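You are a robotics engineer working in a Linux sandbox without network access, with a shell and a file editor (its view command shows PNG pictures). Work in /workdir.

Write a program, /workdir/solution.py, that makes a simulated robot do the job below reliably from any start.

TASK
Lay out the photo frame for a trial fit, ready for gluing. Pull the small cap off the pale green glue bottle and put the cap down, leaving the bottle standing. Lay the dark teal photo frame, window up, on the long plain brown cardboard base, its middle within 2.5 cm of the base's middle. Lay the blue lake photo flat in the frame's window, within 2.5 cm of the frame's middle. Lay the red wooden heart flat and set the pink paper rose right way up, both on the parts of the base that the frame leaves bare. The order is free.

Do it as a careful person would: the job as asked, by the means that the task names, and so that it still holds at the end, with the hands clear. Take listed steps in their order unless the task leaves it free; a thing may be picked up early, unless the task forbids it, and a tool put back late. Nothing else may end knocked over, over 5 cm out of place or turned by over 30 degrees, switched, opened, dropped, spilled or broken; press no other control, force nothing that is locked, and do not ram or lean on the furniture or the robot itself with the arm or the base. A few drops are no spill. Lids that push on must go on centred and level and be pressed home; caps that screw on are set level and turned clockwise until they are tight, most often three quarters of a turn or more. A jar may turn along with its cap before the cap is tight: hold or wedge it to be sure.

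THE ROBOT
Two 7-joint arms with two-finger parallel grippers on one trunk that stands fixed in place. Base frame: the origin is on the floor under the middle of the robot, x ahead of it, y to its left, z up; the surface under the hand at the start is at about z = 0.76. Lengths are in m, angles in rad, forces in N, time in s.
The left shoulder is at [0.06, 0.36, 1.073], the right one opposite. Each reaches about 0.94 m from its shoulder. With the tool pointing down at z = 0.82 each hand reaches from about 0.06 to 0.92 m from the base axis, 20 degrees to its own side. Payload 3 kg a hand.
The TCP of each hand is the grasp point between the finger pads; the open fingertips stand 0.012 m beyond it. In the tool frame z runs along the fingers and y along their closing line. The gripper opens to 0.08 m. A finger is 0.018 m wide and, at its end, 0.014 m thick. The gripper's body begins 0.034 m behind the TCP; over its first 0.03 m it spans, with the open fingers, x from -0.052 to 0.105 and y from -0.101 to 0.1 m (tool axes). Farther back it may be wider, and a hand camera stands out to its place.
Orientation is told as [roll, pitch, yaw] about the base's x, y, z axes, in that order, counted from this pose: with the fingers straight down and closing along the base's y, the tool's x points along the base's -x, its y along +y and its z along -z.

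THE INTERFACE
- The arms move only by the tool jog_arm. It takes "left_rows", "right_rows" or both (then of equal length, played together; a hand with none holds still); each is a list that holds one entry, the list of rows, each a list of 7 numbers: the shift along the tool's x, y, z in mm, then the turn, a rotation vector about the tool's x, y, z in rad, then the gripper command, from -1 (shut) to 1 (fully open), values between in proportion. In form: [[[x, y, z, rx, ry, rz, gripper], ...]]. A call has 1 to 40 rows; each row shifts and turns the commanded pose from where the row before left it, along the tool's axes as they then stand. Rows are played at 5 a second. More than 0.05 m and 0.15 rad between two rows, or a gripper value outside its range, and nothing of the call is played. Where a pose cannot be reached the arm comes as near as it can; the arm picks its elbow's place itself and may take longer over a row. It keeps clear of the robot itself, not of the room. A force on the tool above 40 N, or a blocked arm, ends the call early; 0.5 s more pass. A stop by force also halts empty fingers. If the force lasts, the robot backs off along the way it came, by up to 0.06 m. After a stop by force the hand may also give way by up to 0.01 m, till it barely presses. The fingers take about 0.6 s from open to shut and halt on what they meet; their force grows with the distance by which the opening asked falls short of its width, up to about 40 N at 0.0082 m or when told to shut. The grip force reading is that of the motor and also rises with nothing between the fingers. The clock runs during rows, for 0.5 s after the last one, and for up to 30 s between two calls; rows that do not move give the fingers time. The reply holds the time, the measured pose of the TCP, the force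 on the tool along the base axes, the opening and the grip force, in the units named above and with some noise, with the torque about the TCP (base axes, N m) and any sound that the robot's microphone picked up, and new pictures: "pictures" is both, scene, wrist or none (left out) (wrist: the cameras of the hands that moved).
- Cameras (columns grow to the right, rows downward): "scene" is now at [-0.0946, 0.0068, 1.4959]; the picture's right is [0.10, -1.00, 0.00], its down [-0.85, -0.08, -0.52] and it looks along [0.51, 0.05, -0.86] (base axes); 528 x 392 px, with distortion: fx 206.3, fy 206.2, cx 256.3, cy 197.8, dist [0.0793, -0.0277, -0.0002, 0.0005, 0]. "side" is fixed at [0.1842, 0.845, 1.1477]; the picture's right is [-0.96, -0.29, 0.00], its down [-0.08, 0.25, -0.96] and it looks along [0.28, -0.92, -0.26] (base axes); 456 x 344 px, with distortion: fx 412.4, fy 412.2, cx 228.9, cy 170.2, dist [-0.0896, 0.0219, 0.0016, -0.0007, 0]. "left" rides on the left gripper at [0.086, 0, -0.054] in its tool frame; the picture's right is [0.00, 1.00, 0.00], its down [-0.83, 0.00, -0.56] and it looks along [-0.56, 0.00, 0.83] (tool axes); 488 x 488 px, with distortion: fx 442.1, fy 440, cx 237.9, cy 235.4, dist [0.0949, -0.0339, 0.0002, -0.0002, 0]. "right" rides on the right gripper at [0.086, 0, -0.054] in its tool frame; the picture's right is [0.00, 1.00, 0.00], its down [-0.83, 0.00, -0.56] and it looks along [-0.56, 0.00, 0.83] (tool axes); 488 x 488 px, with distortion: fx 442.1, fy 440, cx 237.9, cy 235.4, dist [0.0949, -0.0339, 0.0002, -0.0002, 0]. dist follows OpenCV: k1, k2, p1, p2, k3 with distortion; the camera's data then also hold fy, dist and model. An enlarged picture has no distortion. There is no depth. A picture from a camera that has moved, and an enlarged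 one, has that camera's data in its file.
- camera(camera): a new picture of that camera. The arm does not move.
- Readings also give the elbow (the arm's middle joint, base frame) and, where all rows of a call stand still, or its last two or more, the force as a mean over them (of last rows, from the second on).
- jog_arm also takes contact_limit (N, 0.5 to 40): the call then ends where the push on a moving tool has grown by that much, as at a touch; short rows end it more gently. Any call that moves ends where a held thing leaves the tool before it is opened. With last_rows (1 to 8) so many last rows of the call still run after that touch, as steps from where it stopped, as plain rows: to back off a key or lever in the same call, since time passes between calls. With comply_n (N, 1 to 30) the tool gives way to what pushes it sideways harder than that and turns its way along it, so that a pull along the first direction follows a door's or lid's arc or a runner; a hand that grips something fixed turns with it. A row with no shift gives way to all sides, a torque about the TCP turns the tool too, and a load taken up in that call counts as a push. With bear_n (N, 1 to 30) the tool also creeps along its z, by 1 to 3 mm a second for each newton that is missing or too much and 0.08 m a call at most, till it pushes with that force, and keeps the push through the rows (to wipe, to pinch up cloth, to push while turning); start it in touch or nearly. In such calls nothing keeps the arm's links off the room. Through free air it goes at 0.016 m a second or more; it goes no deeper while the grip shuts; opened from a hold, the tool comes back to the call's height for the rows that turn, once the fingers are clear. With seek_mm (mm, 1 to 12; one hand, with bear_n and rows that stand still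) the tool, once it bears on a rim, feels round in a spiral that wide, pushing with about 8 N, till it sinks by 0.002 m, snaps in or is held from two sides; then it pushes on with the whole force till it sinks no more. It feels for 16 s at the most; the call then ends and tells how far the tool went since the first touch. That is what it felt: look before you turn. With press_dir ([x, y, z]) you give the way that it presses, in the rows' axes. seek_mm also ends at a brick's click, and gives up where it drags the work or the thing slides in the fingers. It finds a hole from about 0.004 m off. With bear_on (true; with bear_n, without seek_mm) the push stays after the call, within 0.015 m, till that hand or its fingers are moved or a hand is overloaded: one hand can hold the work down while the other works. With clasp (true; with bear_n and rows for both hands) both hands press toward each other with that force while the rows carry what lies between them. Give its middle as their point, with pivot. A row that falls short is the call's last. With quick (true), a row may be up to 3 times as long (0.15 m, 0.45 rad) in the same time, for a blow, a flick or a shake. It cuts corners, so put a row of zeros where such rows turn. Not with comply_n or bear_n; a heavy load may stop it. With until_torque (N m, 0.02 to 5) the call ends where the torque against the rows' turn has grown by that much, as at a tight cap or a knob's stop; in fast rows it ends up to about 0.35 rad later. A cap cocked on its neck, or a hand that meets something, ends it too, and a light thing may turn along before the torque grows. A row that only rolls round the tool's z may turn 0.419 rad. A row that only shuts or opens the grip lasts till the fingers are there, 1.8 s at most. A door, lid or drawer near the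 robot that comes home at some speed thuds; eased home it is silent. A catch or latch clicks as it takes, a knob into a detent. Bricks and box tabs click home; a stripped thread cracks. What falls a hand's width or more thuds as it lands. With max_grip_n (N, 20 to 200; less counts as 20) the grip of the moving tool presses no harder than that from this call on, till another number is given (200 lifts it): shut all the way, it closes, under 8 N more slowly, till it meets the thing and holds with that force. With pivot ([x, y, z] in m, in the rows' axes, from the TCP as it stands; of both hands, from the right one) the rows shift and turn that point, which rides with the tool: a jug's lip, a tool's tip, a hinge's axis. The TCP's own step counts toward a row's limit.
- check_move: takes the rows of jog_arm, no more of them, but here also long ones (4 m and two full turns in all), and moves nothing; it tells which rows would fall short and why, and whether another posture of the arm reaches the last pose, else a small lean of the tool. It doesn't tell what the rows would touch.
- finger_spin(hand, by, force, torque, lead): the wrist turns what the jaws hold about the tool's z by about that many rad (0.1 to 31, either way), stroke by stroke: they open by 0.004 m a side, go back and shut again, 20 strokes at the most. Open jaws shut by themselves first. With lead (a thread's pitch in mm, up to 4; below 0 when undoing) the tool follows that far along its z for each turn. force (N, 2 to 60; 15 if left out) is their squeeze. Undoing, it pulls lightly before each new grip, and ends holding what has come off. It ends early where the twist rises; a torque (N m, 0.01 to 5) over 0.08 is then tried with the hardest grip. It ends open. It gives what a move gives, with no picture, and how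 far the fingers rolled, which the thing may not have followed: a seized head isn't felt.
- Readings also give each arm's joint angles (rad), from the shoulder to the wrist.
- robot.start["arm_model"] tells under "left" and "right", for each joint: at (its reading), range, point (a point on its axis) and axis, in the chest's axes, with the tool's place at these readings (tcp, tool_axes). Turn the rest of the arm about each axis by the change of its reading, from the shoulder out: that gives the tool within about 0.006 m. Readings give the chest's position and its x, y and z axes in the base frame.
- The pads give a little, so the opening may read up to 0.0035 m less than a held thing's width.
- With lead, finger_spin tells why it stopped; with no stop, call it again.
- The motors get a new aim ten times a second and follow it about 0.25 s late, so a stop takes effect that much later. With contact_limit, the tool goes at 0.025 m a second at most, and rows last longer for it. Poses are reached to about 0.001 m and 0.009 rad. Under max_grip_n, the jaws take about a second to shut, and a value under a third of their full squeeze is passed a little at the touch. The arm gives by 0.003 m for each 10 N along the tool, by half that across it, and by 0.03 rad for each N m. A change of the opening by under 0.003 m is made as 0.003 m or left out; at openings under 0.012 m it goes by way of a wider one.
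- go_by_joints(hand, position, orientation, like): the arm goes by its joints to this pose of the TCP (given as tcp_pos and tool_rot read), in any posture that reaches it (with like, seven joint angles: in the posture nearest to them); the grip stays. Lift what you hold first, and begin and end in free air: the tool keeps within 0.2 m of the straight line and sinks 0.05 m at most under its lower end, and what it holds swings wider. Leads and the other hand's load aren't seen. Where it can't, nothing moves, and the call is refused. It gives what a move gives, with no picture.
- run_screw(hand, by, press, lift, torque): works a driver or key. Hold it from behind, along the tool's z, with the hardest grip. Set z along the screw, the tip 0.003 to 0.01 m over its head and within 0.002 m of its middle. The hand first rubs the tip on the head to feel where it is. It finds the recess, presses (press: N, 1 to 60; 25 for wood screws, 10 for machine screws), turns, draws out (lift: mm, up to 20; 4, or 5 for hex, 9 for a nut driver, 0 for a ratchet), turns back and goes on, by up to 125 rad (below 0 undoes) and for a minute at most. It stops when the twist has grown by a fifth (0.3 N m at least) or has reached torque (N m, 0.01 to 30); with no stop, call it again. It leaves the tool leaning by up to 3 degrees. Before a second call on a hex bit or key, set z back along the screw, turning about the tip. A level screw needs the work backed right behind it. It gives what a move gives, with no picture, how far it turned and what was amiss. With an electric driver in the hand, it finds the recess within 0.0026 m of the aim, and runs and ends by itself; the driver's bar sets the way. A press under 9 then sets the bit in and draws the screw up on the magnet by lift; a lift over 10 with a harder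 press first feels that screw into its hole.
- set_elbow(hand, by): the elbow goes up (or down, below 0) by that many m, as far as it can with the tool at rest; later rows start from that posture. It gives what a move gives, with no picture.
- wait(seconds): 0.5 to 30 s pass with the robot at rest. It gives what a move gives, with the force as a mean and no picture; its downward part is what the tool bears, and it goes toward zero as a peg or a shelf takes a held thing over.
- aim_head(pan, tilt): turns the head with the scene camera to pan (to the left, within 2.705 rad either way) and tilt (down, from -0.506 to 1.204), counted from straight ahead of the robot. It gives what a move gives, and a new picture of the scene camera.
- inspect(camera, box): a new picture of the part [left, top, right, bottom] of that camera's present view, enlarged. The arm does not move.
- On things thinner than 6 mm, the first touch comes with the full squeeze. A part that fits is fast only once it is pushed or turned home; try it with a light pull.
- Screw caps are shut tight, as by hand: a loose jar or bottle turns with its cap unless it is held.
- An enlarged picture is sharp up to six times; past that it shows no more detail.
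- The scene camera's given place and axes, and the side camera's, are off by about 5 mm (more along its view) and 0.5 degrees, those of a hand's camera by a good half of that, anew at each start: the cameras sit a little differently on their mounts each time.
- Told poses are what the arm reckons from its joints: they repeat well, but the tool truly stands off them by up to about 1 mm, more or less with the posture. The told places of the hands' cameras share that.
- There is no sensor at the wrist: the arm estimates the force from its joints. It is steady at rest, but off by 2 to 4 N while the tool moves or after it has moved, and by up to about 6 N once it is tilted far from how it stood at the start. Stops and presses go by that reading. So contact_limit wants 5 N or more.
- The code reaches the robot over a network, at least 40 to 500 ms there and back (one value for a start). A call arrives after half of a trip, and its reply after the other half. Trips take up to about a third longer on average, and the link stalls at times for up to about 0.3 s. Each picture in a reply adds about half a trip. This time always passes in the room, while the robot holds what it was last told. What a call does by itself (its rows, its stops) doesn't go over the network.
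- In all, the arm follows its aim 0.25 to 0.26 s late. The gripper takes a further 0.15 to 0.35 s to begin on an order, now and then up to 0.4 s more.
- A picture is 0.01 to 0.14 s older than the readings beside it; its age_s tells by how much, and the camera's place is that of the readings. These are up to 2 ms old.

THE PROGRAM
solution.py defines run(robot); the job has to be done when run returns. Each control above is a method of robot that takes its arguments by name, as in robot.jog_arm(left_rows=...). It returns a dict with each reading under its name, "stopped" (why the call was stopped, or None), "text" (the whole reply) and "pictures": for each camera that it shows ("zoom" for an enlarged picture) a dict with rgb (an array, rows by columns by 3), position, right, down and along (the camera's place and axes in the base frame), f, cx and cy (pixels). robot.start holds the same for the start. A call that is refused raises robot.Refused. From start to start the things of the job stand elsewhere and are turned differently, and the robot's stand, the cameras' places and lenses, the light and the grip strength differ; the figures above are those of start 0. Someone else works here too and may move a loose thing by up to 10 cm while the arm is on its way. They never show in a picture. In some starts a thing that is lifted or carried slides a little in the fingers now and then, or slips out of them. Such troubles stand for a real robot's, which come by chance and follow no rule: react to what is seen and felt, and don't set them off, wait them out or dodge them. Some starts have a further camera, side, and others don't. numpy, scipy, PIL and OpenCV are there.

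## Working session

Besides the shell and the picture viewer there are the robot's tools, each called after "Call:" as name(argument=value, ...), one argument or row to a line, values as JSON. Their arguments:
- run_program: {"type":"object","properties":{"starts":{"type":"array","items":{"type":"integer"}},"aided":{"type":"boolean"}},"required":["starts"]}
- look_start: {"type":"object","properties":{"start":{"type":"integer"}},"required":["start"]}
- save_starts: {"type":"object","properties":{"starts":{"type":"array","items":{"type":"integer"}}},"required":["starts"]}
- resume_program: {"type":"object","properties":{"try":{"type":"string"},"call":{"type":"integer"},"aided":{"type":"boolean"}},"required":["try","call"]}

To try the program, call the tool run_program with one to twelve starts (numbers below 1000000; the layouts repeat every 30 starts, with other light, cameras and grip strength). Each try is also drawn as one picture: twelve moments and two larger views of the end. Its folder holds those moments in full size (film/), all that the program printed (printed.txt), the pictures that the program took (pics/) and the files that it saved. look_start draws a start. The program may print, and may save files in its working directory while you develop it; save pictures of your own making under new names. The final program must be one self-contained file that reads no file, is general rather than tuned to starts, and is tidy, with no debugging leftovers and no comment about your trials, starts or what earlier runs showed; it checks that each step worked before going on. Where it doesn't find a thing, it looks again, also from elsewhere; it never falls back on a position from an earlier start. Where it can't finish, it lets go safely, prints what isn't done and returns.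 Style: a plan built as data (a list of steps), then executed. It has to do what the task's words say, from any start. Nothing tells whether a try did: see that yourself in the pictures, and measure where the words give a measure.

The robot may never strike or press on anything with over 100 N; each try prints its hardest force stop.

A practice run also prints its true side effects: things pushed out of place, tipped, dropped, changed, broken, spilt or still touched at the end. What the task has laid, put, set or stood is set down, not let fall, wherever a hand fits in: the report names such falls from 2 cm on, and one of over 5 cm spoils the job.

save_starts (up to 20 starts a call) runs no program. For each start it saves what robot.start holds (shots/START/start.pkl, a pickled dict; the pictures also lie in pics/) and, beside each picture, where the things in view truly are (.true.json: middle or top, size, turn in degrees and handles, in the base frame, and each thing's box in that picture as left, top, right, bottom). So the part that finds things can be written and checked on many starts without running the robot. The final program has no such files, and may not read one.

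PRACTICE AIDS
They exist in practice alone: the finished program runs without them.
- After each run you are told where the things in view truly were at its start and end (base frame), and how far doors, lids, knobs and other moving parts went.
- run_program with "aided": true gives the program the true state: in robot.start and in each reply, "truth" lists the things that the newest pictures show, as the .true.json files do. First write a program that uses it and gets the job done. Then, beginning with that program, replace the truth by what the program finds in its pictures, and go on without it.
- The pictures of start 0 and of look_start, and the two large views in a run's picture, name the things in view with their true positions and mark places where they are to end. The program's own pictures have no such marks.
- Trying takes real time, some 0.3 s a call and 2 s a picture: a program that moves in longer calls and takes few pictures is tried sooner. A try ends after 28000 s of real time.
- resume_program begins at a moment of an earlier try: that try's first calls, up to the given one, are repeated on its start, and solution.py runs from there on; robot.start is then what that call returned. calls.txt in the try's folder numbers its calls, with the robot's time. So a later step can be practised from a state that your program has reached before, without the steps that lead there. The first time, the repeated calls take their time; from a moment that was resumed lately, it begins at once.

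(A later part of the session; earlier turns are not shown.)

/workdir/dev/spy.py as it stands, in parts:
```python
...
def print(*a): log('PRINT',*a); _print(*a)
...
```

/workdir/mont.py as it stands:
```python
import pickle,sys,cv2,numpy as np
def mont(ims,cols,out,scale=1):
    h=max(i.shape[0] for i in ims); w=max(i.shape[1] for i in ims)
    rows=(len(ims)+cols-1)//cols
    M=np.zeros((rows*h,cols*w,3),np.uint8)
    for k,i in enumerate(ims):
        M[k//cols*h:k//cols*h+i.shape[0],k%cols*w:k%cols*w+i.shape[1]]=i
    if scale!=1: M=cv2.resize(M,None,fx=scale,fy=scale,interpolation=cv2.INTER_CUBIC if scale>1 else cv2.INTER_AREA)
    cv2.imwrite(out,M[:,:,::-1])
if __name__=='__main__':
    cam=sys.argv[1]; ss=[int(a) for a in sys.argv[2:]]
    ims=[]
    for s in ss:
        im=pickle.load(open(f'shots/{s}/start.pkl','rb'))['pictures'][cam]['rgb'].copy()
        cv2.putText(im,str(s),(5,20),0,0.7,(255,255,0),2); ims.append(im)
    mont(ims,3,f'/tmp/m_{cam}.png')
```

Call:
run_program(
  starts=[10,18,29,31,32,33,34,35,36,38,42,47],
  aided=true,
)

```text
start 10: the program ran to its end; ended at 322 s after 227 calls; force stops 0; side effects: none; picture: runs/025_start10/film.png
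truly, at the start (base frame, m): glue bottle middle [0.75, 0.106, 0.824], turned 121.0 degrees; photo frame middle [0.431, -0.006, 0.765], turned -90.0 degrees; cardboard base top [0.63, -0.26, 0.77], turned -4.0 degrees; lake photo middle [0.75, -0.11, 0.761], its own corners [[0.698, -0.084, 0.76], [0.706, -0.148, 0.76], [0.802, -0.136, 0.76], [0.794, -0.073, 0.76]], 100% lying open; wooden heart middle [0.743, -0.282, 0.762], turned 86.0 degrees; cardboard base middle [0.629, -0.262, 0.765], turned 0.0 degrees; rolled paper rose middle [0.581, -0.418, 0.766], turned 37.0 degrees; glue bottle cap middle [0.75, 0.106, 0.88], turned 121.0 degrees; cardboard dress cut-out middle [0.805, 0.185, 0.762], turned -85.0 degrees; poppies photo middle [0.725, 0.41, 0.762], its own corners [[0.682, 0.449, 0.76], [0.672, 0.386, 0.76], [0.768, 0.371, 0.76], [0.778, 0.434, 0.76]], 100% lying open; cardboard strut middle [0.85, 0.26, 0.762], turned -102.0 degrees
truly, at the end (base frame, m): glue bottle middle [0.752, 0.107, 0.824], turned 121.0 degrees; photo frame middle [0.629, -0.259, 0.775], turned -95.0 degrees; cardboard base top [0.63, -0.26, 0.77], turned -4.0 degrees; lake photo middle [0.632, -0.26, 0.776], its own corners [[0.587, -0.224, 0.774], [0.581, -0.288, 0.774], [0.678, -0.297, 0.774], [0.683, -0.233, 0.774]], 100% lying open; wooden heart middle [0.636, -0.177, 0.772], turned 25.0 degrees; cardboard base middle [0.629, -0.262, 0.765], turned 0.0 degrees; rolled paper rose middle [0.622, -0.345, 0.776], turned 37.0 degrees; glue bottle cap middle [0.447, 0.271, 0.771], turned 81.0 degrees
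Trying to lay the frame on the base: the frame is not in the fingers (opening 0.0000 m).
All done.

start 18: the program ran to its end; ended at 478 s after 273 calls; force stops 0; side effects: none; picture: runs/025_start18/film.png
truly, at the start (base frame, m): glue bottle middle [0.751, -0.002, 0.824], turned 105.0 degrees; photo frame middle [0.526, -0.134, 0.765], turned -90.0 degrees; cardboard base top [0.68, -0.26, 0.77], turned -4.0 degrees; lake photo middle [0.8, -0.11, 0.761], its own corners [[0.748, -0.084, 0.76], [0.756, -0.148, 0.76], [0.852, -0.136, 0.76], [0.844, -0.072, 0.76]], 100% lying open; wooden heart middle [0.868, -0.371, 0.762], turned -108.0 degrees; cardboard base middle [0.679, -0.262, 0.765], turned 0.0 degrees; rolled paper rose middle [0.533, -0.46, 0.766], turned -85.0 degrees; glue bottle cap middle [0.751, -0.002, 0.88], turned 105.0 degrees; cardboard dress cut-out middle [0.855, 0.185, 0.762], turned -85.0 degrees; cardboard strut middle [0.9, 0.26, 0.762], turned -102.0 degrees; poppies photo middle [0.775, 0.41, 0.762], its own corners [[0.732, 0.449, 0.76], [0.722, 0.386, 0.76], [0.818, 0.371, 0.76], [0.828, 0.434, 0.76]], 100% lying open; marked backing board middle [0.91, 0.385, 0.762], turned -4.0 degrees
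truly, at the end (base frame, m): glue bottle middle [0.752, -0.002, 0.824], turned 105.0 degrees; photo frame middle [0.689, -0.26, 0.775], turned -97.0 degrees; cardboard base top [0.68, -0.26, 0.77], turned -4.0 degrees; lake photo middle [0.692, -0.26, 0.776], its own corners [[0.648, -0.222, 0.774], [0.64, -0.286, 0.774], [0.736, -0.298, 0.774], [0.744, -0.234, 0.774]], 100% lying open; wooden heart middle [0.687, -0.173, 0.772], turned -57.0 degrees; cardboard base middle [0.68, -0.262, 0.765], turned 0.0 degrees; rolled paper rose middle [0.673, -0.343, 0.776], turned -86.0 degrees
truly, parts that move: glue gun stand turns from 0 (shut) to 95 (open) degrees: 0.2 at the start, 0.2 to 0.2 on the way, 0.2 at the end
Trying to hold the bottle: the bottle has shifted in the fingers.
Trying to lay the heart on the base: the right hand did not get there: stopped in row 18 (right hand): the held thing left the tool; the commanded pose is now the measured one.
All done.

start 29: the program ran to its end; ended at 322 s after 198 calls; force stops 0; side effects: none; picture: runs/025_start29/film.png
truly, at the start (base frame, m): glue bottle middle [0.786, 0.192, 0.824], turned 23.0 degrees; photo frame middle [0.353, 0.098, 0.765], turned -90.0 degrees; cardboard base top [0.48, -0.11, 0.77], turned -4.0 degrees; lake photo middle [0.6, 0.04, 0.761], its own corners [[0.548, 0.066, 0.76], [0.556, 0.002, 0.76], [0.652, 0.014, 0.76], [0.644, 0.077, 0.76]], 100% lying open; wooden heart middle [0.629, -0.232, 0.762], turned 37.0 degrees; cardboard base middle [0.479, -0.112, 0.765], turned 0.0 degrees; rolled paper rose middle [0.424, -0.334, 0.766], turned -4.0 degrees; glue bottle cap middle [0.786, 0.192, 0.88], turned 23.0 degrees; cardboard dress cut-out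 middle [0.655, 0.335, 0.762], turned -85.0 degrees; masking tape roll middle [0.78, -0.15, 0.769], turned -90.0 degrees; cardboard strut middle [0.7, 0.41, 0.762], turned -102.0 degrees
truly, at the end (base frame, m): glue bottle middle [0.788, 0.194, 0.824], turned 23.0 degrees; photo frame middle [0.481, -0.109, 0.775], turned -96.0 degrees; cardboard base top [0.48, -0.11, 0.77], turned -4.0 degrees; lake photo middle [0.485, -0.109, 0.776], its own corners [[0.44, -0.073, 0.774], [0.434, -0.136, 0.774], [0.53, -0.146, 0.774], [0.536, -0.082, 0.774]], 100% lying open; wooden heart middle [0.485, -0.025, 0.772], turned -23.0 degrees; cardboard base middle [0.479, -0.112, 0.765], turned 0.0 degrees; rolled paper rose middle [0.424, -0.334, 0.766], turned -4.0 degrees; glue bottle cap middle [0.45, 0.265, 0.771], turned -24.0 degrees; poppies photo middle [0.575, 0.56, 0.762], its own corners [[0.532, 0.599, 0.76], [0.522, 0.536, 0.76], [0.618, 0.521, 0.76], [0.628, 0.584, 0.76]], 100% lying open
truly, parts that move: printer power key slides from 0 (shut) to 2 (open) mm: -0 at the start, -0 to -0 on the way, -0 at the end; printer print key slides from 0 (shut) to 2 (open) mm: -0 at the start, -0 to -0 on the way, -0 at the end
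Trying to set the rose on the base: no clear way for the right arm.
Trying to set the rose on the base: no clear way for the right arm.
Trying to set the rose on the base: no clear way for the right arm.
Trying to set the rose on the base: no clear way for the right arm.
Trying to set the rose on the base: no clear way for the right arm.
Trying to set the rose on the base: no clear way for the right arm.
Trying to set the rose on the base: no clear way for the right arm.
Trying to set the rose on the base: no clear way for the right arm.
Trying to set the rose on the base: no clear way for the right arm.
Trying to set the rose on the base: no clear way for the right arm.
Trying to set the rose on the base: no clear way for the right arm.
Trying to set the rose on the base: no clear way for the right arm.
Trying to set the rose on the base: no clear way for the right arm.
Trying to set the rose on the base: no clear way for the right arm.
Trying to set the rose on the base: no clear way for the right arm.
Trying to set the rose on the base: no clear way for the right arm.
Trying to set the rose on the base: no clear way for the right arm.
Trying to set the rose on the base: no clear way for the right arm.
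Trying to set the rose on the base: no clear way for the right arm.
Trying to set the rose on the base: no clear way for the right arm.
Trying to set the rose on the base: no clear way for the right arm.
Trying to set the rose on the base: no clear way for the right arm.
Trying to set the rose on the base: no clear way for the right arm.
Trying to set the rose on the base: no clear way for the right arm.
Not done: set the rose on the base.

start 31: the program ran to its end; ended at 301 s after 216 calls; force stops 1, the hardest at 40 N; side effects: none; picture: runs/025_start31/film.png
truly, at the start (base frame, m): glue bottle middle [0.726, 0.083, 0.824], turned 149.0 degrees; photo frame middle [0.363, -0.037, 0.765], turned -90.0 degrees; cardboard base top [0.503, -0.298, 0.77], turned 174.0 degrees; lake photo middle [0.6, -0.06, 0.761], its own corners [[0.548, -0.034, 0.76], [0.556, -0.098, 0.76], [0.652, -0.086, 0.76], [0.644, -0.023, 0.76]], 100% lying open; wooden heart middle [0.678, -0.354, 0.762], turned -167.0 degrees; cardboard base middle [0.504, -0.296, 0.765], turned 177.0 degrees; rolled paper rose middle [0.412, -0.364, 0.766], turned 61.0 degrees; glue bottle cap middle [0.726, 0.083, 0.88], turned 149.0 degrees; cardboard dress cut-out middle [0.655, 0.235, 0.762], turned -85.0 degrees; cardboard strut middle [0.7, 0.31, 0.762], turned -102.0 degrees; masking tape roll middle [0.78, -0.25, 0.769], turned -90.0 degrees; glue pot lid middle [0.915, 0.2, 0.807], turned -90.0 degrees; green paper sheet middle [0.65, -0.568, 0.762], its own corners [[0.541, -0.423, 0.761], [0.549, -0.718, 0.77], [0.759, -0.711, 0.774], [0.751, -0.417, 0.761]], 100% lying open; glue brush middle [0.816, 0.343, 0.765], turned -86.0 degrees; glue pot middle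 [0.915, 0.2, 0.785], turned -90.0 degrees; marked backing board middle [0.71, 0.435, 0.762], turned -4.0 degrees
truly, at the end (base frame, m): glue bottle middle [0.725, 0.084, 0.824], turned 150.0 degrees; photo frame middle [0.502, -0.297, 0.775], turned -98.0 degrees; cardboard base top [0.503, -0.298, 0.77], turned 174.0 degrees; lake photo middle [0.505, -0.297, 0.776], its own corners [[0.462, -0.259, 0.774], [0.453, -0.322, 0.774], [0.549, -0.335, 0.774], [0.558, -0.272, 0.774]], 100% lying open; wooden heart middle [0.511, -0.212, 0.772], turned 141.0 degrees; cardboard base middle [0.504, -0.296, 0.765], turned 177.0 degrees; rolled paper rose middle [0.49, -0.384, 0.776], turned 61.0 degrees; poppies photo middle [0.575, 0.46, 0.762], its own corners [[0.532, 0.499, 0.76], [0.522, 0.436, 0.76], [0.618, 0.421, 0.76], [0.628, 0.484, 0.76]], 100% lying open; glue bottle cap middle [0.451, 0.267, 0.771], turned 112.0 degrees
truly, parts that move: printer power key slides from 0 (shut) to 2 (open) mm: -0 at the start, -0 to -0 on the way, -0 at the end
All done.

start 32: the program ran to its end; ended at 409 s after 257 calls; force stops 0; side effects: none; picture: runs/025_start32/film.png
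truly, at the start (base frame, m): glue bottle middle [0.859, 0.038, 0.824], turned -29.0 degrees; photo frame middle [0.469, 0.002, 0.765], turned -90.0 degrees; cardboard base top [0.644, -0.196, 0.77], turned -172.0 degrees; lake photo middle [0.75, -0.01, 0.761], its own corners [[0.698, 0.016, 0.76], [0.706, -0.048, 0.76], [0.802, -0.036, 0.76], [0.794, 0.027, 0.76]], 100% lying open; wooden heart middle [0.817, -0.244, 0.762], turned -131.0 degrees; cardboard base middle [0.644, -0.194, 0.765], turned -168.0 degrees; rolled paper rose middle [0.549, -0.397, 0.766], turned 6.0 degrees; glue bottle cap middle [0.859, 0.038, 0.88], turned -29.0 degrees; cardboard dress cut-out middle [0.805, 0.285, 0.762], turned -85.0 degrees
truly, at the end (base frame, m): glue bottle middle [0.86, 0.038, 0.824], turned -28.0 degrees; photo frame middle [0.643, -0.192, 0.775], turned -83.0 degrees; cardboard base top [0.644, -0.196, 0.77], turned -172.0 degrees; lake photo middle [0.646, -0.191, 0.775], its own corners [[0.594, -0.166, 0.774], [0.603, -0.229, 0.774], [0.699, -0.216, 0.774], [0.69, -0.153, 0.774]], 100% lying open; wooden heart middle [0.629, -0.106, 0.772], turned -137.0 degrees; cardboard base middle [0.644, -0.194, 0.765], turned -168.0 degrees; rolled paper rose middle [0.656, -0.279, 0.776], turned 7.0 degrees; glue bottle cap middle [0.446, 0.27, 0.771], turned -68.0 degrees
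truly, parts that move: printer power key slides from 0 (shut) to 2 (open) mm: -0 at the start, -0 to -0 on the way, -0 at the end; printer print key slides from 0 (shut) to 2 (open) mm: -0 at the start, -0 to -0 on the way, -0 at the end; printer lid turns from 0 (shut) to 105 (open) degrees: -0 at the start, -0 to -0 on the way, -0 at the end
Trying to lay the frame on the base: the right hand did not get there: stopped in row 18 (right hand): the held thing left the tool; the commanded pose is now the measured one.
All done.

start 33: the program ran to its end; ended at 492 s after 289 calls; force stops 0; side effects: none; picture: runs/025_start33/film.png
truly, at the start (base frame, m): glue bottle middle [0.661, 0.194, 0.824], turned -39.0 degrees; photo frame middle [0.508, -0.033, 0.765], turned -90.0 degrees; cardboard base top [0.63, -0.26, 0.77], turned -4.0 degrees; lake photo middle [0.75, -0.11, 0.761], its own corners [[0.698, -0.084, 0.76], [0.706, -0.148, 0.76], [0.802, -0.136, 0.76], [0.794, -0.072, 0.76]], 100% lying open; wooden heart middle [0.842, -0.278, 0.762], turned 83.0 degrees; cardboard base middle [0.629, -0.262, 0.765], turned 0.0 degrees; rolled paper rose middle [0.594, -0.463, 0.766], turned 120.0 degrees; glue bottle cap middle [0.661, 0.194, 0.88], turned -39.0 degrees; cardboard dress cut-out middle [0.805, 0.185, 0.762], turned -85.0 degrees; poppies photo middle [0.725, 0.41, 0.762], its own corners [[0.682, 0.449, 0.76], [0.672, 0.386, 0.76], [0.768, 0.371, 0.76], [0.778, 0.434, 0.76]], 100% lying open; cardboard strut middle [0.85, 0.26, 0.762], turned -102.0 degrees
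truly, at the end (base frame, m): glue bottle middle [0.659, 0.194, 0.824], turned -39.0 degrees; photo frame middle [0.633, -0.26, 0.775], turned -96.0 degrees; cardboard base top [0.63, -0.26, 0.77], turned -4.0 degrees; lake photo middle [0.636, -0.261, 0.775], its own corners [[0.591, -0.224, 0.774], [0.585, -0.288, 0.774], [0.682, -0.297, 0.774], [0.688, -0.234, 0.774]], 100% lying open; wooden heart middle [0.638, -0.177, 0.772], turned 20.0 degrees; cardboard base middle [0.63, -0.262, 0.765], turned 0.0 degrees; rolled paper rose middle [0.621, -0.346, 0.776], turned 121.0 degrees; glue bottle cap middle [0.449, 0.266, 0.771], turned -110.0 degrees
Trying to hold the bottle: the bottle has shifted in the fingers.
Trying to hold the bottle: the bottle has shifted in the fingers.
Trying to hold the bottle: the bottle has shifted in the fingers.
Trying to lay the frame on the base: the frame is not in the fingers (opening 0.0000 m).
Trying to lay the frame on the base: the right hand did not get there: stopped in row 18 (right hand): the held thing left the tool; the commanded pose is now the measured one.
Trying to stand the bottle back in its place: the bottle has shifted in the fingers.
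All done.

start 34: the program ran to its end; ended at 450 s after 256 calls; force stops 1, the hardest at 40 N; side effects: none; picture: runs/025_start34/film.png
truly, at the start (base frame, m): glue bottle middle [0.684, 0.081, 0.824], turned 171.0 degrees; photo frame middle [0.56, 0.103, 0.765], turned -90.0 degrees; cardboard base top [0.683, -0.184, 0.77], turned -146.0 degrees; lake photo middle [0.75, -0.01, 0.761], its own corners [[0.698, 0.016, 0.76], [0.706, -0.048, 0.76], [0.802, -0.036, 0.76], [0.794, 0.027, 0.76]], 100% lying open; wooden heart middle [0.872, -0.288, 0.762], turned -4.0 degrees; cardboard base middle [0.682, -0.182, 0.765], turned -142.0 degrees; rolled paper rose middle [0.517, -0.299, 0.766], turned -150.0 degrees; glue bottle cap middle [0.684, 0.081, 0.88], turned 171.0 degrees; masking tape roll middle [0.93, -0.2, 0.769], turned -90.0 degrees
truly, at the end (base frame, m): glue bottle middle [0.685, 0.081, 0.824], turned 171.0 degrees; photo frame middle [0.682, -0.185, 0.775], turned -58.0 degrees; cardboard base top [0.683, -0.184, 0.77], turned -146.0 degrees; lake photo middle [0.68, -0.187, 0.775], its own corners [[0.738, -0.187, 0.774], [0.704, -0.134, 0.774], [0.622, -0.187, 0.774], [0.657, -0.24, 0.774]], 100% lying open; wooden heart middle [0.73, -0.26, 0.772], turned -2.0 degrees; cardboard base middle [0.682, -0.182, 0.765], turned -142.0 degrees; rolled paper rose middle [0.636, -0.11, 0.776], turned -142.0 degrees; glue bottle cap middle [0.446, 0.266, 0.771], turned 135.0 degrees
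truly, parts that move: printer power key slides from 0 (shut) to 2 (open) mm: -0 at the start, -0 to -0 on the way, -0 at the end
Trying to lay the heart on the base: the fingers caught on something at the heart.
Trying to set the rose on the base: the rose is not in the fingers (opening 0.0000 m).
All done.

start 35: the program ran to its end; ended at 383 s after 205 calls; force stops 0; side effects: none; picture: runs/025_start35/film.png
truly, at the start (base frame, m): glue bottle middle [0.687, 0.16, 0.824], turned 105.0 degrees; photo frame middle [0.513, -0.051, 0.765], turned -90.0 degrees; cardboard base top [0.71, -0.234, 0.77], turned -75.0 degrees; lake photo middle [0.8, -0.06, 0.761], its own corners [[0.748, -0.034, 0.76], [0.756, -0.098, 0.76], [0.852, -0.086, 0.76], [0.844, -0.023, 0.76]], 100% lying open; wooden heart middle [0.831, -0.379, 0.762], turned -63.0 degrees; cardboard base middle [0.708, -0.234, 0.765], turned -71.0 degrees; rolled paper rose middle [0.538, -0.293, 0.766], turned 153.0 degrees; glue bottle cap middle [0.687, 0.16, 0.88], turned 105.0 degrees; cardboard dress cut-out middle [0.855, 0.235, 0.762], turned -85.0 degrees
truly, at the end (base frame, m): glue bottle middle [0.688, 0.16, 0.824], turned 105.0 degrees; photo frame middle [0.71, -0.237, 0.775], turned -166.0 degrees; cardboard base top [0.71, -0.234, 0.77], turned -75.0 degrees; lake photo middle [0.707, -0.236, 0.775], its own corners [[0.726, -0.181, 0.774], [0.664, -0.197, 0.774], [0.688, -0.291, 0.774], [0.75, -0.276, 0.774]], 100% lying open; wooden heart middle [0.791, -0.215, 0.772], turned -119.0 degrees; cardboard base middle [0.708, -0.234, 0.765], turned -71.0 degrees; rolled paper rose middle [0.625, -0.254, 0.776], turned 153.0 degrees
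truly, parts that move: glue gun stand turns from 0 (shut) to 95 (open) degrees: 0.2 at the start, 0.2 to 0.2 on the way, 0.2 at the end
All done.

start 36: the program ran to its end; ended at 331 s after 230 calls; force stops 0; side effects: none; picture: runs/025_start36/film.png
truly, at the start (base frame, m): glue bottle middle [0.759, 0.309, 0.824], turned -31.0 degrees; photo frame middle [0.507, -0.017, 0.765], turned -90.0 degrees; cardboard base top [0.68, -0.21, 0.77], turned -4.0 degrees; lake photo middle [0.8, -0.06, 0.761], its own corners [[0.748, -0.034, 0.76], [0.756, -0.098, 0.76], [0.852, -0.086, 0.76], [0.844, -0.023, 0.76]], 100% lying open; wooden heart middle [0.853, -0.257, 0.762], turned 104.0 degrees; cardboard base middle [0.679, -0.212, 0.765], turned 0.0 degrees; rolled paper rose middle [0.584, -0.239, 0.766], turned 56.0 degrees; glue bottle cap middle [0.759, 0.309, 0.88], turned -31.0 degrees; cardboard dress cut-out middle [0.855, 0.235, 0.762], turned -85.0 degrees; poppies photo middle [0.775, 0.46, 0.762], its own corners [[0.732, 0.499, 0.76], [0.722, 0.436, 0.76], [0.818, 0.421, 0.76], [0.828, 0.484, 0.76]], 100% lying open; masking tape roll middle [0.98, -0.25, 0.769], turned -90.0 degrees; cardboard strut middle [0.9, 0.31, 0.762], turned -102.0 degrees
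truly, at the end (base frame, m): glue bottle middle [0.758, 0.31, 0.824], turned -31.0 degrees; photo frame middle [0.681, -0.21, 0.775], turned -95.0 degrees; cardboard base top [0.68, -0.21, 0.77], turned -4.0 degrees; lake photo middle [0.681, -0.21, 0.775], its own corners [[0.635, -0.174, 0.774], [0.629, -0.238, 0.774], [0.726, -0.247, 0.774], [0.732, -0.183, 0.774]], 100% lying open; wooden heart middle [0.687, -0.125, 0.772], turned 37.0 degrees; cardboard base middle [0.679, -0.212, 0.765], turned 0.0 degrees; rolled paper rose middle [0.672, -0.296, 0.776], turned 55.0 degrees
All done.

start 38: the program ran to its end; ended at 476 s after 286 calls; force stops 0; side effects: none; picture: runs/025_start38/film.png
truly, at the start (base frame, m): glue bottle middle [0.783, 0.173, 0.824], turned 68.0 degrees; photo frame middle [0.459, 0.106, 0.765], turned -90.0 degrees; cardboard base top [0.573, -0.179, 0.77], turned -102.0 degrees; lake photo middle [0.65, -0.01, 0.761], its own corners [[0.598, 0.016, 0.76], [0.606, -0.048, 0.76], [0.702, -0.036, 0.76], [0.694, 0.028, 0.76]], 100% lying open; wooden heart middle [0.744, -0.303, 0.762], turned 156.0 degrees; cardboard base middle [0.571, -0.178, 0.765], turned -99.0 degrees; rolled paper rose middle [0.503, -0.311, 0.766], turned -60.0 degrees; glue bottle cap middle [0.783, 0.173, 0.88], turned 68.0 degrees; cardboard dress cut-out middle [0.705, 0.285, 0.762], turned -85.0 degrees; cardboard strut middle [0.75, 0.36, 0.762], turned -102.0 degrees; poppies photo middle [0.625, 0.51, 0.762], its own corners [[0.582, 0.549, 0.76], [0.572, 0.486, 0.76], [0.668, 0.471, 0.76], [0.678, 0.534, 0.76]], 100% lying open; masking tape roll middle [0.83, -0.2, 0.769], turned -90.0 degrees; green paper sheet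 middle [0.7, -0.518, 0.762], its own corners [[0.591, -0.373, 0.761], [0.599, -0.668, 0.77], [0.809, -0.661, 0.774], [0.801, -0.367, 0.761]], 100% lying open; marked backing board middle [0.76, 0.485, 0.762], turned -4.0 degrees
truly, at the end (base frame, m): glue bottle middle [0.781, 0.172, 0.824], turned 66.0 degrees; photo frame middle [0.573, -0.18, 0.775], turned 166.0 degrees; cardboard base top [0.573, -0.179, 0.77], turned -102.0 degrees; lake photo middle [0.572, -0.183, 0.776], its own corners [[0.614, -0.143, 0.774], [0.552, -0.128, 0.774], [0.53, -0.223, 0.774], [0.592, -0.237, 0.774]], 100% lying open; wooden heart middle [0.657, -0.198, 0.772], turned -138.0 degrees; cardboard base middle [0.571, -0.178, 0.765], turned -99.0 degrees; rolled paper rose middle [0.489, -0.16, 0.776], turned -70.0 degrees; glue bottle cap middle [0.45, 0.268, 0.771], turned -4.0 degrees; poppies photo middle [0.625, 0.51, 0.762], its own corners [[0.582, 0.549, 0.76], [0.572, 0.486, 0.76], [0.668, 0.471, 0.76], [0.678, 0.534, 0.76]], 100% lying open
truly, parts that move: printer power key slides from 0 (shut) to 2 (open) mm: -0 at the start, -0 to -0 on the way, -0 at the end; glue gun stand turns from 0 (shut) to 95 (open) degrees: 0.2 at the start, 0.2 to 0.2 on the way, 0.2 at the end
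Trying to hold the bottle: the bottle has shifted in the fingers.
Trying to hold the bottle: the bottle has shifted in the fingers.
Trying to lay the frame on the base: the right hand did not get there: stopped in row 7 (right hand): the held thing left the tool; the commanded pose is now the measured one.
Trying to stand the bottle back in its place: the bottle has shifted in the fingers.
All done.

start 42: the program ran to its end; ended at 382 s after 255 calls; force stops 1, the hardest at 40 N; side effects: none; picture: runs/025_start42/film.png
truly, at the start (base frame, m): glue bottle middle [0.841, 0.007, 0.824], turned -130.0 degrees; photo frame middle [0.593, -0.071, 0.765], turned -90.0 degrees; cardboard base top [0.63, -0.26, 0.77], turned -4.0 degrees; lake photo middle [0.75, -0.11, 0.761], its own corners [[0.698, -0.084, 0.76], [0.706, -0.148, 0.76], [0.802, -0.136, 0.76], [0.794, -0.072, 0.76]], 100% lying open; wooden heart middle [0.769, -0.423, 0.762], turned 118.0 degrees; cardboard base middle [0.629, -0.262, 0.765], turned 0.0 degrees; rolled paper rose middle [0.414, -0.383, 0.766], turned 130.0 degrees; glue bottle cap middle [0.841, 0.007, 0.88], turned -130.0 degrees; cardboard dress cut-out middle [0.805, 0.185, 0.762], turned -85.0 degrees
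truly, at the end (base frame, m): glue bottle middle [0.841, 0.007, 0.824], turned -130.0 degrees; photo frame middle [0.632, -0.262, 0.775], turned -95.0 degrees; cardboard base top [0.63, -0.26, 0.77], turned -4.0 degrees; lake photo middle [0.635, -0.263, 0.776], its own corners [[0.59, -0.227, 0.774], [0.584, -0.291, 0.774], [0.681, -0.299, 0.774], [0.686, -0.235, 0.774]], 100% lying open; wooden heart middle [0.625, -0.348, 0.772], turned 122.0 degrees; cardboard base middle [0.629, -0.262, 0.765], turned 0.0 degrees; rolled paper rose middle [0.638, -0.176, 0.776], turned 128.0 degrees; glue bottle cap middle [0.45, 0.272, 0.771], turned -153.0 degrees
truly, parts that move: printer power key slides from 0 (shut) to 2 (open) mm: -0 at the start, -0 to -0 on the way, -0 at the end; printer print key slides from 0 (shut) to 2 (open) mm: -0 at the start, -0 to -0 on the way, -0 at the end
Trying to lay the frame on the base: the right hand did not get there: stopped in row 4 (right hand): the held thing left the tool; the commanded pose is now the measured one.
All done.

start 47: the program ran to its end; ended at 336 s after 265 calls; force stops 0; side effects: none; picture: runs/025_start47/film.png
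truly, at the start (base frame, m): glue bottle middle [0.915, 0.103, 0.824], turned 27.0 degrees; photo frame middle [0.598, 0.041, 0.765], turned -90.0 degrees; cardboard base top [0.681, -0.199, 0.77], turned 101.0 degrees; lake photo middle [0.75, -0.06, 0.761], its own corners [[0.698, -0.034, 0.76], [0.706, -0.098, 0.76], [0.802, -0.086, 0.76], [0.794, -0.023, 0.76]], 100% lying open; wooden heart middle [0.804, -0.368, 0.762], turned 80.0 degrees; cardboard base middle [0.683, -0.199, 0.765], turned 105.0 degrees; rolled paper rose middle [0.477, -0.321, 0.766], turned -156.0 degrees
truly, at the end (base frame, m): glue bottle middle [0.917, 0.105, 0.824], turned 27.0 degrees; photo frame middle [0.682, -0.198, 0.775], turned -171.0 degrees; cardboard base top [0.681, -0.199, 0.77], turned 101.0 degrees; lake photo middle [0.68, -0.197, 0.775], its own corners [[0.703, -0.144, 0.774], [0.64, -0.155, 0.774], [0.657, -0.25, 0.774], [0.72, -0.239, 0.774]], 100% lying open; wooden heart middle [0.769, -0.185, 0.772], turned 132.0 degrees; cardboard base middle [0.683, -0.199, 0.765], turned 105.0 degrees; rolled paper rose middle [0.596, -0.213, 0.776], turned -156.0 degrees; glue bottle cap middle [0.446, 0.269, 0.771], turned -18.0 degrees
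truly, parts that move: printer power key slides from 0 (shut) to 2 (open) mm: -0 at the start, -0 to -0 on the way, -0 at the end; printer print key slides from 0 (shut) to 2 (open) mm: -0 at the start, -0 to -0 on the way, -0 at the end; glue gun stand turns from 0 (shut) to 95 (open) degrees: 0.2 at the start, 0.2 to 0.2 on the way, 0.2 at the end
All done.
```

```bash
cd /workdir; grep -n -A14 "STEP set the rose" runs/025_start29/log.txt | head -50 | cut -c1-200; grep -B10 "STEP set the rose" runs/025_start29/log.txt | head -12| cut -c1-200; for s in 31 34 42; do echo == $s; grep -B5 -A4 "force" runs/025_start$s/log.txt | grep -B5 -A4 "40 N\|above\|[3-9][0-9]\.[0-9]\]" | cut -c1-230 | head -30; done
```

```text
138:STEP set the rose on the base 140
139-PRINT Trying to set the rose on the base: no clear way for the right arm.
140-PRINT Trying to set the rose on the base: no clear way for the right arm.
141-PRINT Trying to set the rose on the base: no clear way for the right arm.
142-PRINT Trying to set the rose on the base: no clear way for the right arm.
143-PRINT Trying to set the rose on the base: no clear way for the right arm.
144-PRINT Trying to set the rose on the base: no clear way for the right arm.
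145:STEP set the rose on the base 140
146-PRINT Trying to set the rose on the base: no clear way for the right arm.
147-PRINT Trying to set the rose on the base: no clear way for the right arm.
148-PRINT Trying to set the rose on the base: no clear way for the right arm.
149-PRINT Trying to set the rose on the base: no clear way for the right arm.
150-PRINT Trying to set the rose on the base: no clear way for the right arm.
151-PRINT Trying to set the rose on the base: no clear way for the right arm.
152-STEP take the right hand clear 140
153-  141 t=252.2 jog r n=8 p=[0.4194, -0.4499, 1.1496] F=[1.4, 0.8, 0.4] op=0.0796 
154-STEP stand the bottle back in its place 141
155-  143 t=253.3 jog l n=2 p=[0.5006, 0.3002, 0.8412] F=[-2.8, 2.8, 0.1] op=0.0378 
156-  145 t=254.5 jog l n=2 p=[0.5153, 0.2952, 0.8421] F=[-3.3, 3.4, -1.3] op=0.0378 
157-  147 t=255.9 jog l n=2 p=[0.5289, 0.2904, 0.8424] F=[-2.3, 2.4, -0.6] op=0.0378 
158-  149 t=257.1 jog l n=2 p=[0.5439, 0.2852, 0.8422] F=[-2.2, 2.4, -0.3] op=0.0378 
159-  151 t=258.2 jog l n=2 p=[0.5581, 0.2802, 0.842] F=[-2.7, 2.4, 0.1] op=0.0378 
--
195:STEP set the rose on the base 196
196-  197 t=297.5 jog r n=1 p=[0.4199, -0.1174, 0.9703] F=[0.7, 0.4, -1.3] op=0.0796 
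197-PRINT Trying to set the rose on the base: no clear way for the right arm.
198-PRINT Trying to set the rose on the base: no clear way for the right arm.
199-PRINT Trying to set the rose on the base: no clear way for the right arm.
200-PRINT Trying to set the rose on the base: no clear way for the right arm.
201-PRINT Trying to set the rose on the base: no clear way for the right arm.
202-PRINT Trying to set the rose on the base: no clear way for the right arm.
203:STEP set the rose on the base 197
204-PRINT Trying to set the rose on the base: no clear way for the right arm.
205-PRINT Trying to set the rose on the base: no clear way for the right arm.
206-PRINT Trying to set the rose on the base: no clear way for the right arm.
207-PRINT Trying to set the rose on the base: no clear way for the right arm.
208-PRINT Trying to set the rose on the base: no clear way for the right arm.
209-PRINT Trying to set the rose on the base: no clear way for the right arm.
210-STEP take the right hand clear 197
211-  198 t=321.5 jog r n=10 p=[0.4198, -0.4509, 1.1504] F=[1.9, -0.1, -0.7] op=0.0796 
212-PRINT Not done: set the rose on the base.
  133 t=213.2 jog r n=4 p=[0.6234, -0.2237, 0.7739] F=[1.4, -0.4, 2.0] op=0.0306 
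  134 t=217.6 jog r n=19 p=[0.4879, -0.0165, 0.8022] F=[2.0, -1.2, -0.2] op=0.0306 
  135 t=221.8 jog r n=16 p=[0.4881, -0.0157, 0.7836] F=[1.3, -0.5, 1.9] op=0.0306 stopped in row 16 (right hand): the force on the tool changed by as much as was asked; the commanded pose now lies on 
  136 t=222.6 jog r n=1 p=[0.4881, -0.0157, 0.7836] F=[1.3, -0.5, 1.9] op=0.0306 
  137 t=223.8 jog r n=2 p=[0.4881, -0.0156, 0.7847] F=[1.1, -0.6, 1.1] op=0.0464 
  138 t=225.2 jog r n=4 p=[0.488, -0.0164, 0.834] F=[0.4, 1.0, -1.4] op=0.0464 
  139 t=227.4 jog r n=7 p=[0.4194, -0.2109, 1.0084] F=[2.0, 0.3, 0.2] op=0.0796 
 see 140 frame 0.59 [ 0.4806 -0.1073  0.77  ] -5.3 err [-0.4  1.7  0. ] 0.7 
 see 140 base 0.66 [ 0.4805 -0.1081  0.76  ] 85.7 err [1.5 3.9 0. ] 0.7 
 see 140 heart 0.85 [ 0.4851 -0.0223  0.77  ] 66.0 err [0.1 2.7 0. ] -1.0 
STEP set the rose on the base 140
PRINT Trying to set the rose on the base: no clear way for the right arm.
== 31
 see 85 rose 0.77 [ 0.4121 -0.3633  0.76  ] 0.0 err [0.1 0.7 0. ] 0.0 
  86 t=107.3 jog r n=5 p=[0.4122, -0.3631, 0.7973] F=[-0.3, 0.4, -1.6] op=0.0425 
  87 t=108.1 jog r n=1 p=[0.4121, -0.3643, 0.789] F=[-2.4, 0.1, -0.4] op=0.0425 
  88 t=112.2 jog r n=21 p=[0.4118, -0.3635, 0.7725] F=[-0.5, 0.4, 0.0] op=0.0425 stopped in row 18 (right hand): the force on the tool changed by as much as was asked; the commanded pose now lies on the row's line, as far along as
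  89 t=113.2 jog r n=2 p=[0.4119, -0.3632, 0.7753] F=[-0.5, -0.9, -1.8] op=0.0425 
  90 t=114.7 jog r n=9 p=[0.4119, -0.3636, 0.7726] F=[-1.6, 0.0, -0.6] op=0.0425 stopped in row 5 (right hand): the force on the tool passed its limit at 40 N (the readings are from after the stop); the commanded pose is now the m
  91 t=115.5 jog r n=1 p=[0.4118, -0.3635, 0.7732] F=[-1.9, -0.5, -0.8] op=0.0425 
  92 t=118.1 jog r n=4 p=[0.4119, -0.3635, 0.7732] F=[-1.9, -0.5, -0.8] op=0.0234 
  93 t=120.3 jog r n=8 p=[0.4899, -0.3823, 0.8029] F=[-0.7, 0.0, -1.3] op=0.0234 
  94 t=124.4 jog r n=17 p=[0.4904, -0.3845, 0.7836] F=[-0.5, -1.4, 0.0] op=0.0234 stopped in row 17 (right hand): the force on the tool changed by as much as was asked; the commanded pose now lies on the row's line, as far along a
== 34
 see 176 rose 0.77 [ 0.5172 -0.2995  0.76  ] 0.0 err [ 0.2 -0.5  0. ] 0.0 
  177 t=334.8 jog r n=5 p=[0.5174, -0.2996, 0.798] F=[0.5, 0.3, 0.8] op=0.0428 
  178 t=335.8 jog r n=1 p=[0.5179, -0.2999, 0.7883] F=[0.2, -0.6, 1.6] op=0.0428 
  179 t=340.1 jog r n=20 p=[0.5178, -0.2995, 0.7723] F=[-0.3, -0.8, 1.0] op=0.0428 stopped in row 17 (right hand): the force on the tool changed by as much as was asked; the commanded pose now lies on the row's line, as far along 
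  180 t=341.4 jog r n=2 p=[0.5175, -0.2995, 0.7748] F=[0.3, -0.5, 0.7] op=0.0428 
  181 t=343.1 jog r n=9 p=[0.5175, -0.3001, 0.7725] F=[0.4, 0.6, -0.3] op=0.0428 stopped in row 5 (right hand): the force on the tool passed its limit at 40 N (the readings are from after the stop); the commanded pose is now the m
  182 t=344.1 jog r n=1 p=[0.5175, -0.3, 0.7725] F=[0.5, 0.6, -0.2] op=0.0428 
  183 t=347.4 jog r n=4 p=[0.5175, -0.3, 0.773] F=[0.3, 0.8, 0.6] op=0.0 
PRINT Trying to set the rose on the base: the rose is not in the fingers (opening 0.0000 m).
  184 t=349.0 jog r n=4 p=[0.5175, -0.3, 0.773] F=[0.2, 0.7, 0.5] op=0.0 
== 42
 see 168 rose 0.80 [ 0.4127 -0.3836  0.76  ] 0.0 err [-1.3 -0.6  0. ] -0.0 
  169 t=287.2 jog r n=5 p=[0.4126, -0.3843, 0.7984] F=[1.2, -1.9, 0.5] op=0.043 
  170 t=288.1 jog r n=1 p=[0.4126, -0.383, 0.7887] F=[-0.5, 0.3, 1.6] op=0.043 
  171 t=292.1 jog r n=20 p=[0.4136, -0.383, 0.7724] F=[0.0, -1.2, 0.6] op=0.0429 stopped in row 17 (right hand): the force on the tool changed by as much as was asked; the commanded pose now lies on the row's line, as far along as
  172 t=293.2 jog r n=2 p=[0.413, -0.3834, 0.7748] F=[0.6, -1.2, -2.3] op=0.043 
  173 t=294.8 jog r n=9 p=[0.413, -0.3828, 0.773] F=[-1.0, -0.2, 1.8] op=0.043 stopped in row 5 (right hand): the force on the tool passed its limit at 40 N (the readings are from after the stop); the commanded pose is now the mea
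  174 t=295.7 jog r n=1 p=[0.4132, -0.3827, 0.7734] F=[-0.8, 0.1, -0.4] op=0.043 
  175 t=298.1 jog r n=4 p=[0.4132, -0.3827, 0.7733] F=[-0.9, 0.1, -0.4] op=0.0227 
  176 t=303.4 jog r n=23 p=[0.6374, -0.1763, 0.8028] F=[-0.8, -0.6, -0.3] op=0.0227 
  177 t=307.5 jog r n=17 p=[0.6377, -0.1758, 0.783] F=[0.6, -1.4, 0.9] op=0.0227 
```

```bash
cd /workdir; grep "survey\|rose\|edge\|trued" runs/025_start29/log.txt | head -20 | cut -c1-200; cat dev/shots.py
```

```text
 survey frame 0.93 [0.3573 0.0972 0.76  ] 0.0 err [ 4.3 -0.8  0. ] 0.0
 survey base 0.91 [ 0.4881 -0.1113  0.76  ] 84.4 err [9.1 0.7 0. ] -0.6
 survey photo 0.70 [0.6099 0.0388 0.76  ] 5.6 err [ 9.9 -1.   0. ] -1.2
 survey heart 0.93 [ 0.637  -0.2307  0.76  ] 0.0 err [8.  1.3 0. ] -127.0
 survey rose 0.87 [ 1.0227 -0.6091  0.76  ] 0.0 err [ 598.7 -275.1    0. ] -0.0
 survey bottle 0.82 [0.7908 0.1923 0.76  ] 0.0 err [4.8 0.3 0. ] 0.0
 trued [-3.4 -1.8 -1.1] [-5.5  1.6  0. ]
 edge 0.2206 -> 0.2204
STEP set the rose on the base 140
PRINT Trying to set the rose on the base: no clear way for the right arm.
PRINT Trying to set the rose on the base: no clear way for the right arm.
PRINT Trying to set the rose on the base: no clear way for the right arm.
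PRINT Trying to set the rose on the base: no clear way for the right arm.
PRINT Trying to set the rose on the base: no clear way for the right arm.
PRINT Trying to set the rose on the base: no clear way for the right arm.
STEP set the rose on the base 140
PRINT Trying to set the rose on the base: no clear way for the right arm.
PRINT Trying to set the rose on the base: no clear way for the right arm.
PRINT Trying to set the rose on the base: no clear way for the right arm.
PRINT Trying to set the rose on the base: no clear way for the right arm.
import sys,pickle,cv2,numpy as np
sys.path.insert(0,'/workdir')
from mont import mont
def load(run):
    S=pickle.load(open(f'/workdir/runs/{run}/shots.pkl','rb'))
    for s in S: s['pic']['rgb']=cv2.imdecode(s['png'],1); s['run']=run
    return S
def lab(s):
    im=s['pic']['rgb'].copy(); cv2.putText(im,f"{s['run'][:3]}/{s['run'][9:]} {s['call']} {s['tag']}",(5,24),0,0.8,(255,255,0),2); return im
if __name__=='__main__':
    ims=[]
    for a in sys.argv[3:]:
        run,*sel=a.split(':'); 
        for s in load(run):
            if not sel or s['tag'] in sel or str(s['call']) in sel or s['cam'] in sel: ims.append(lab(s))
    mont(ims,int(sys.argv[1]),'/tmp/m.png',float(sys.argv[2]))
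```

```bash
cd /workdir/dev; python3 shots.py 3 1.0 025_start29:survey; python3 -c "
import cv2; im=cv2.imread('/tmp/m.png'); print(im.shape)"
```

```text
(786, 1584, 3)
```

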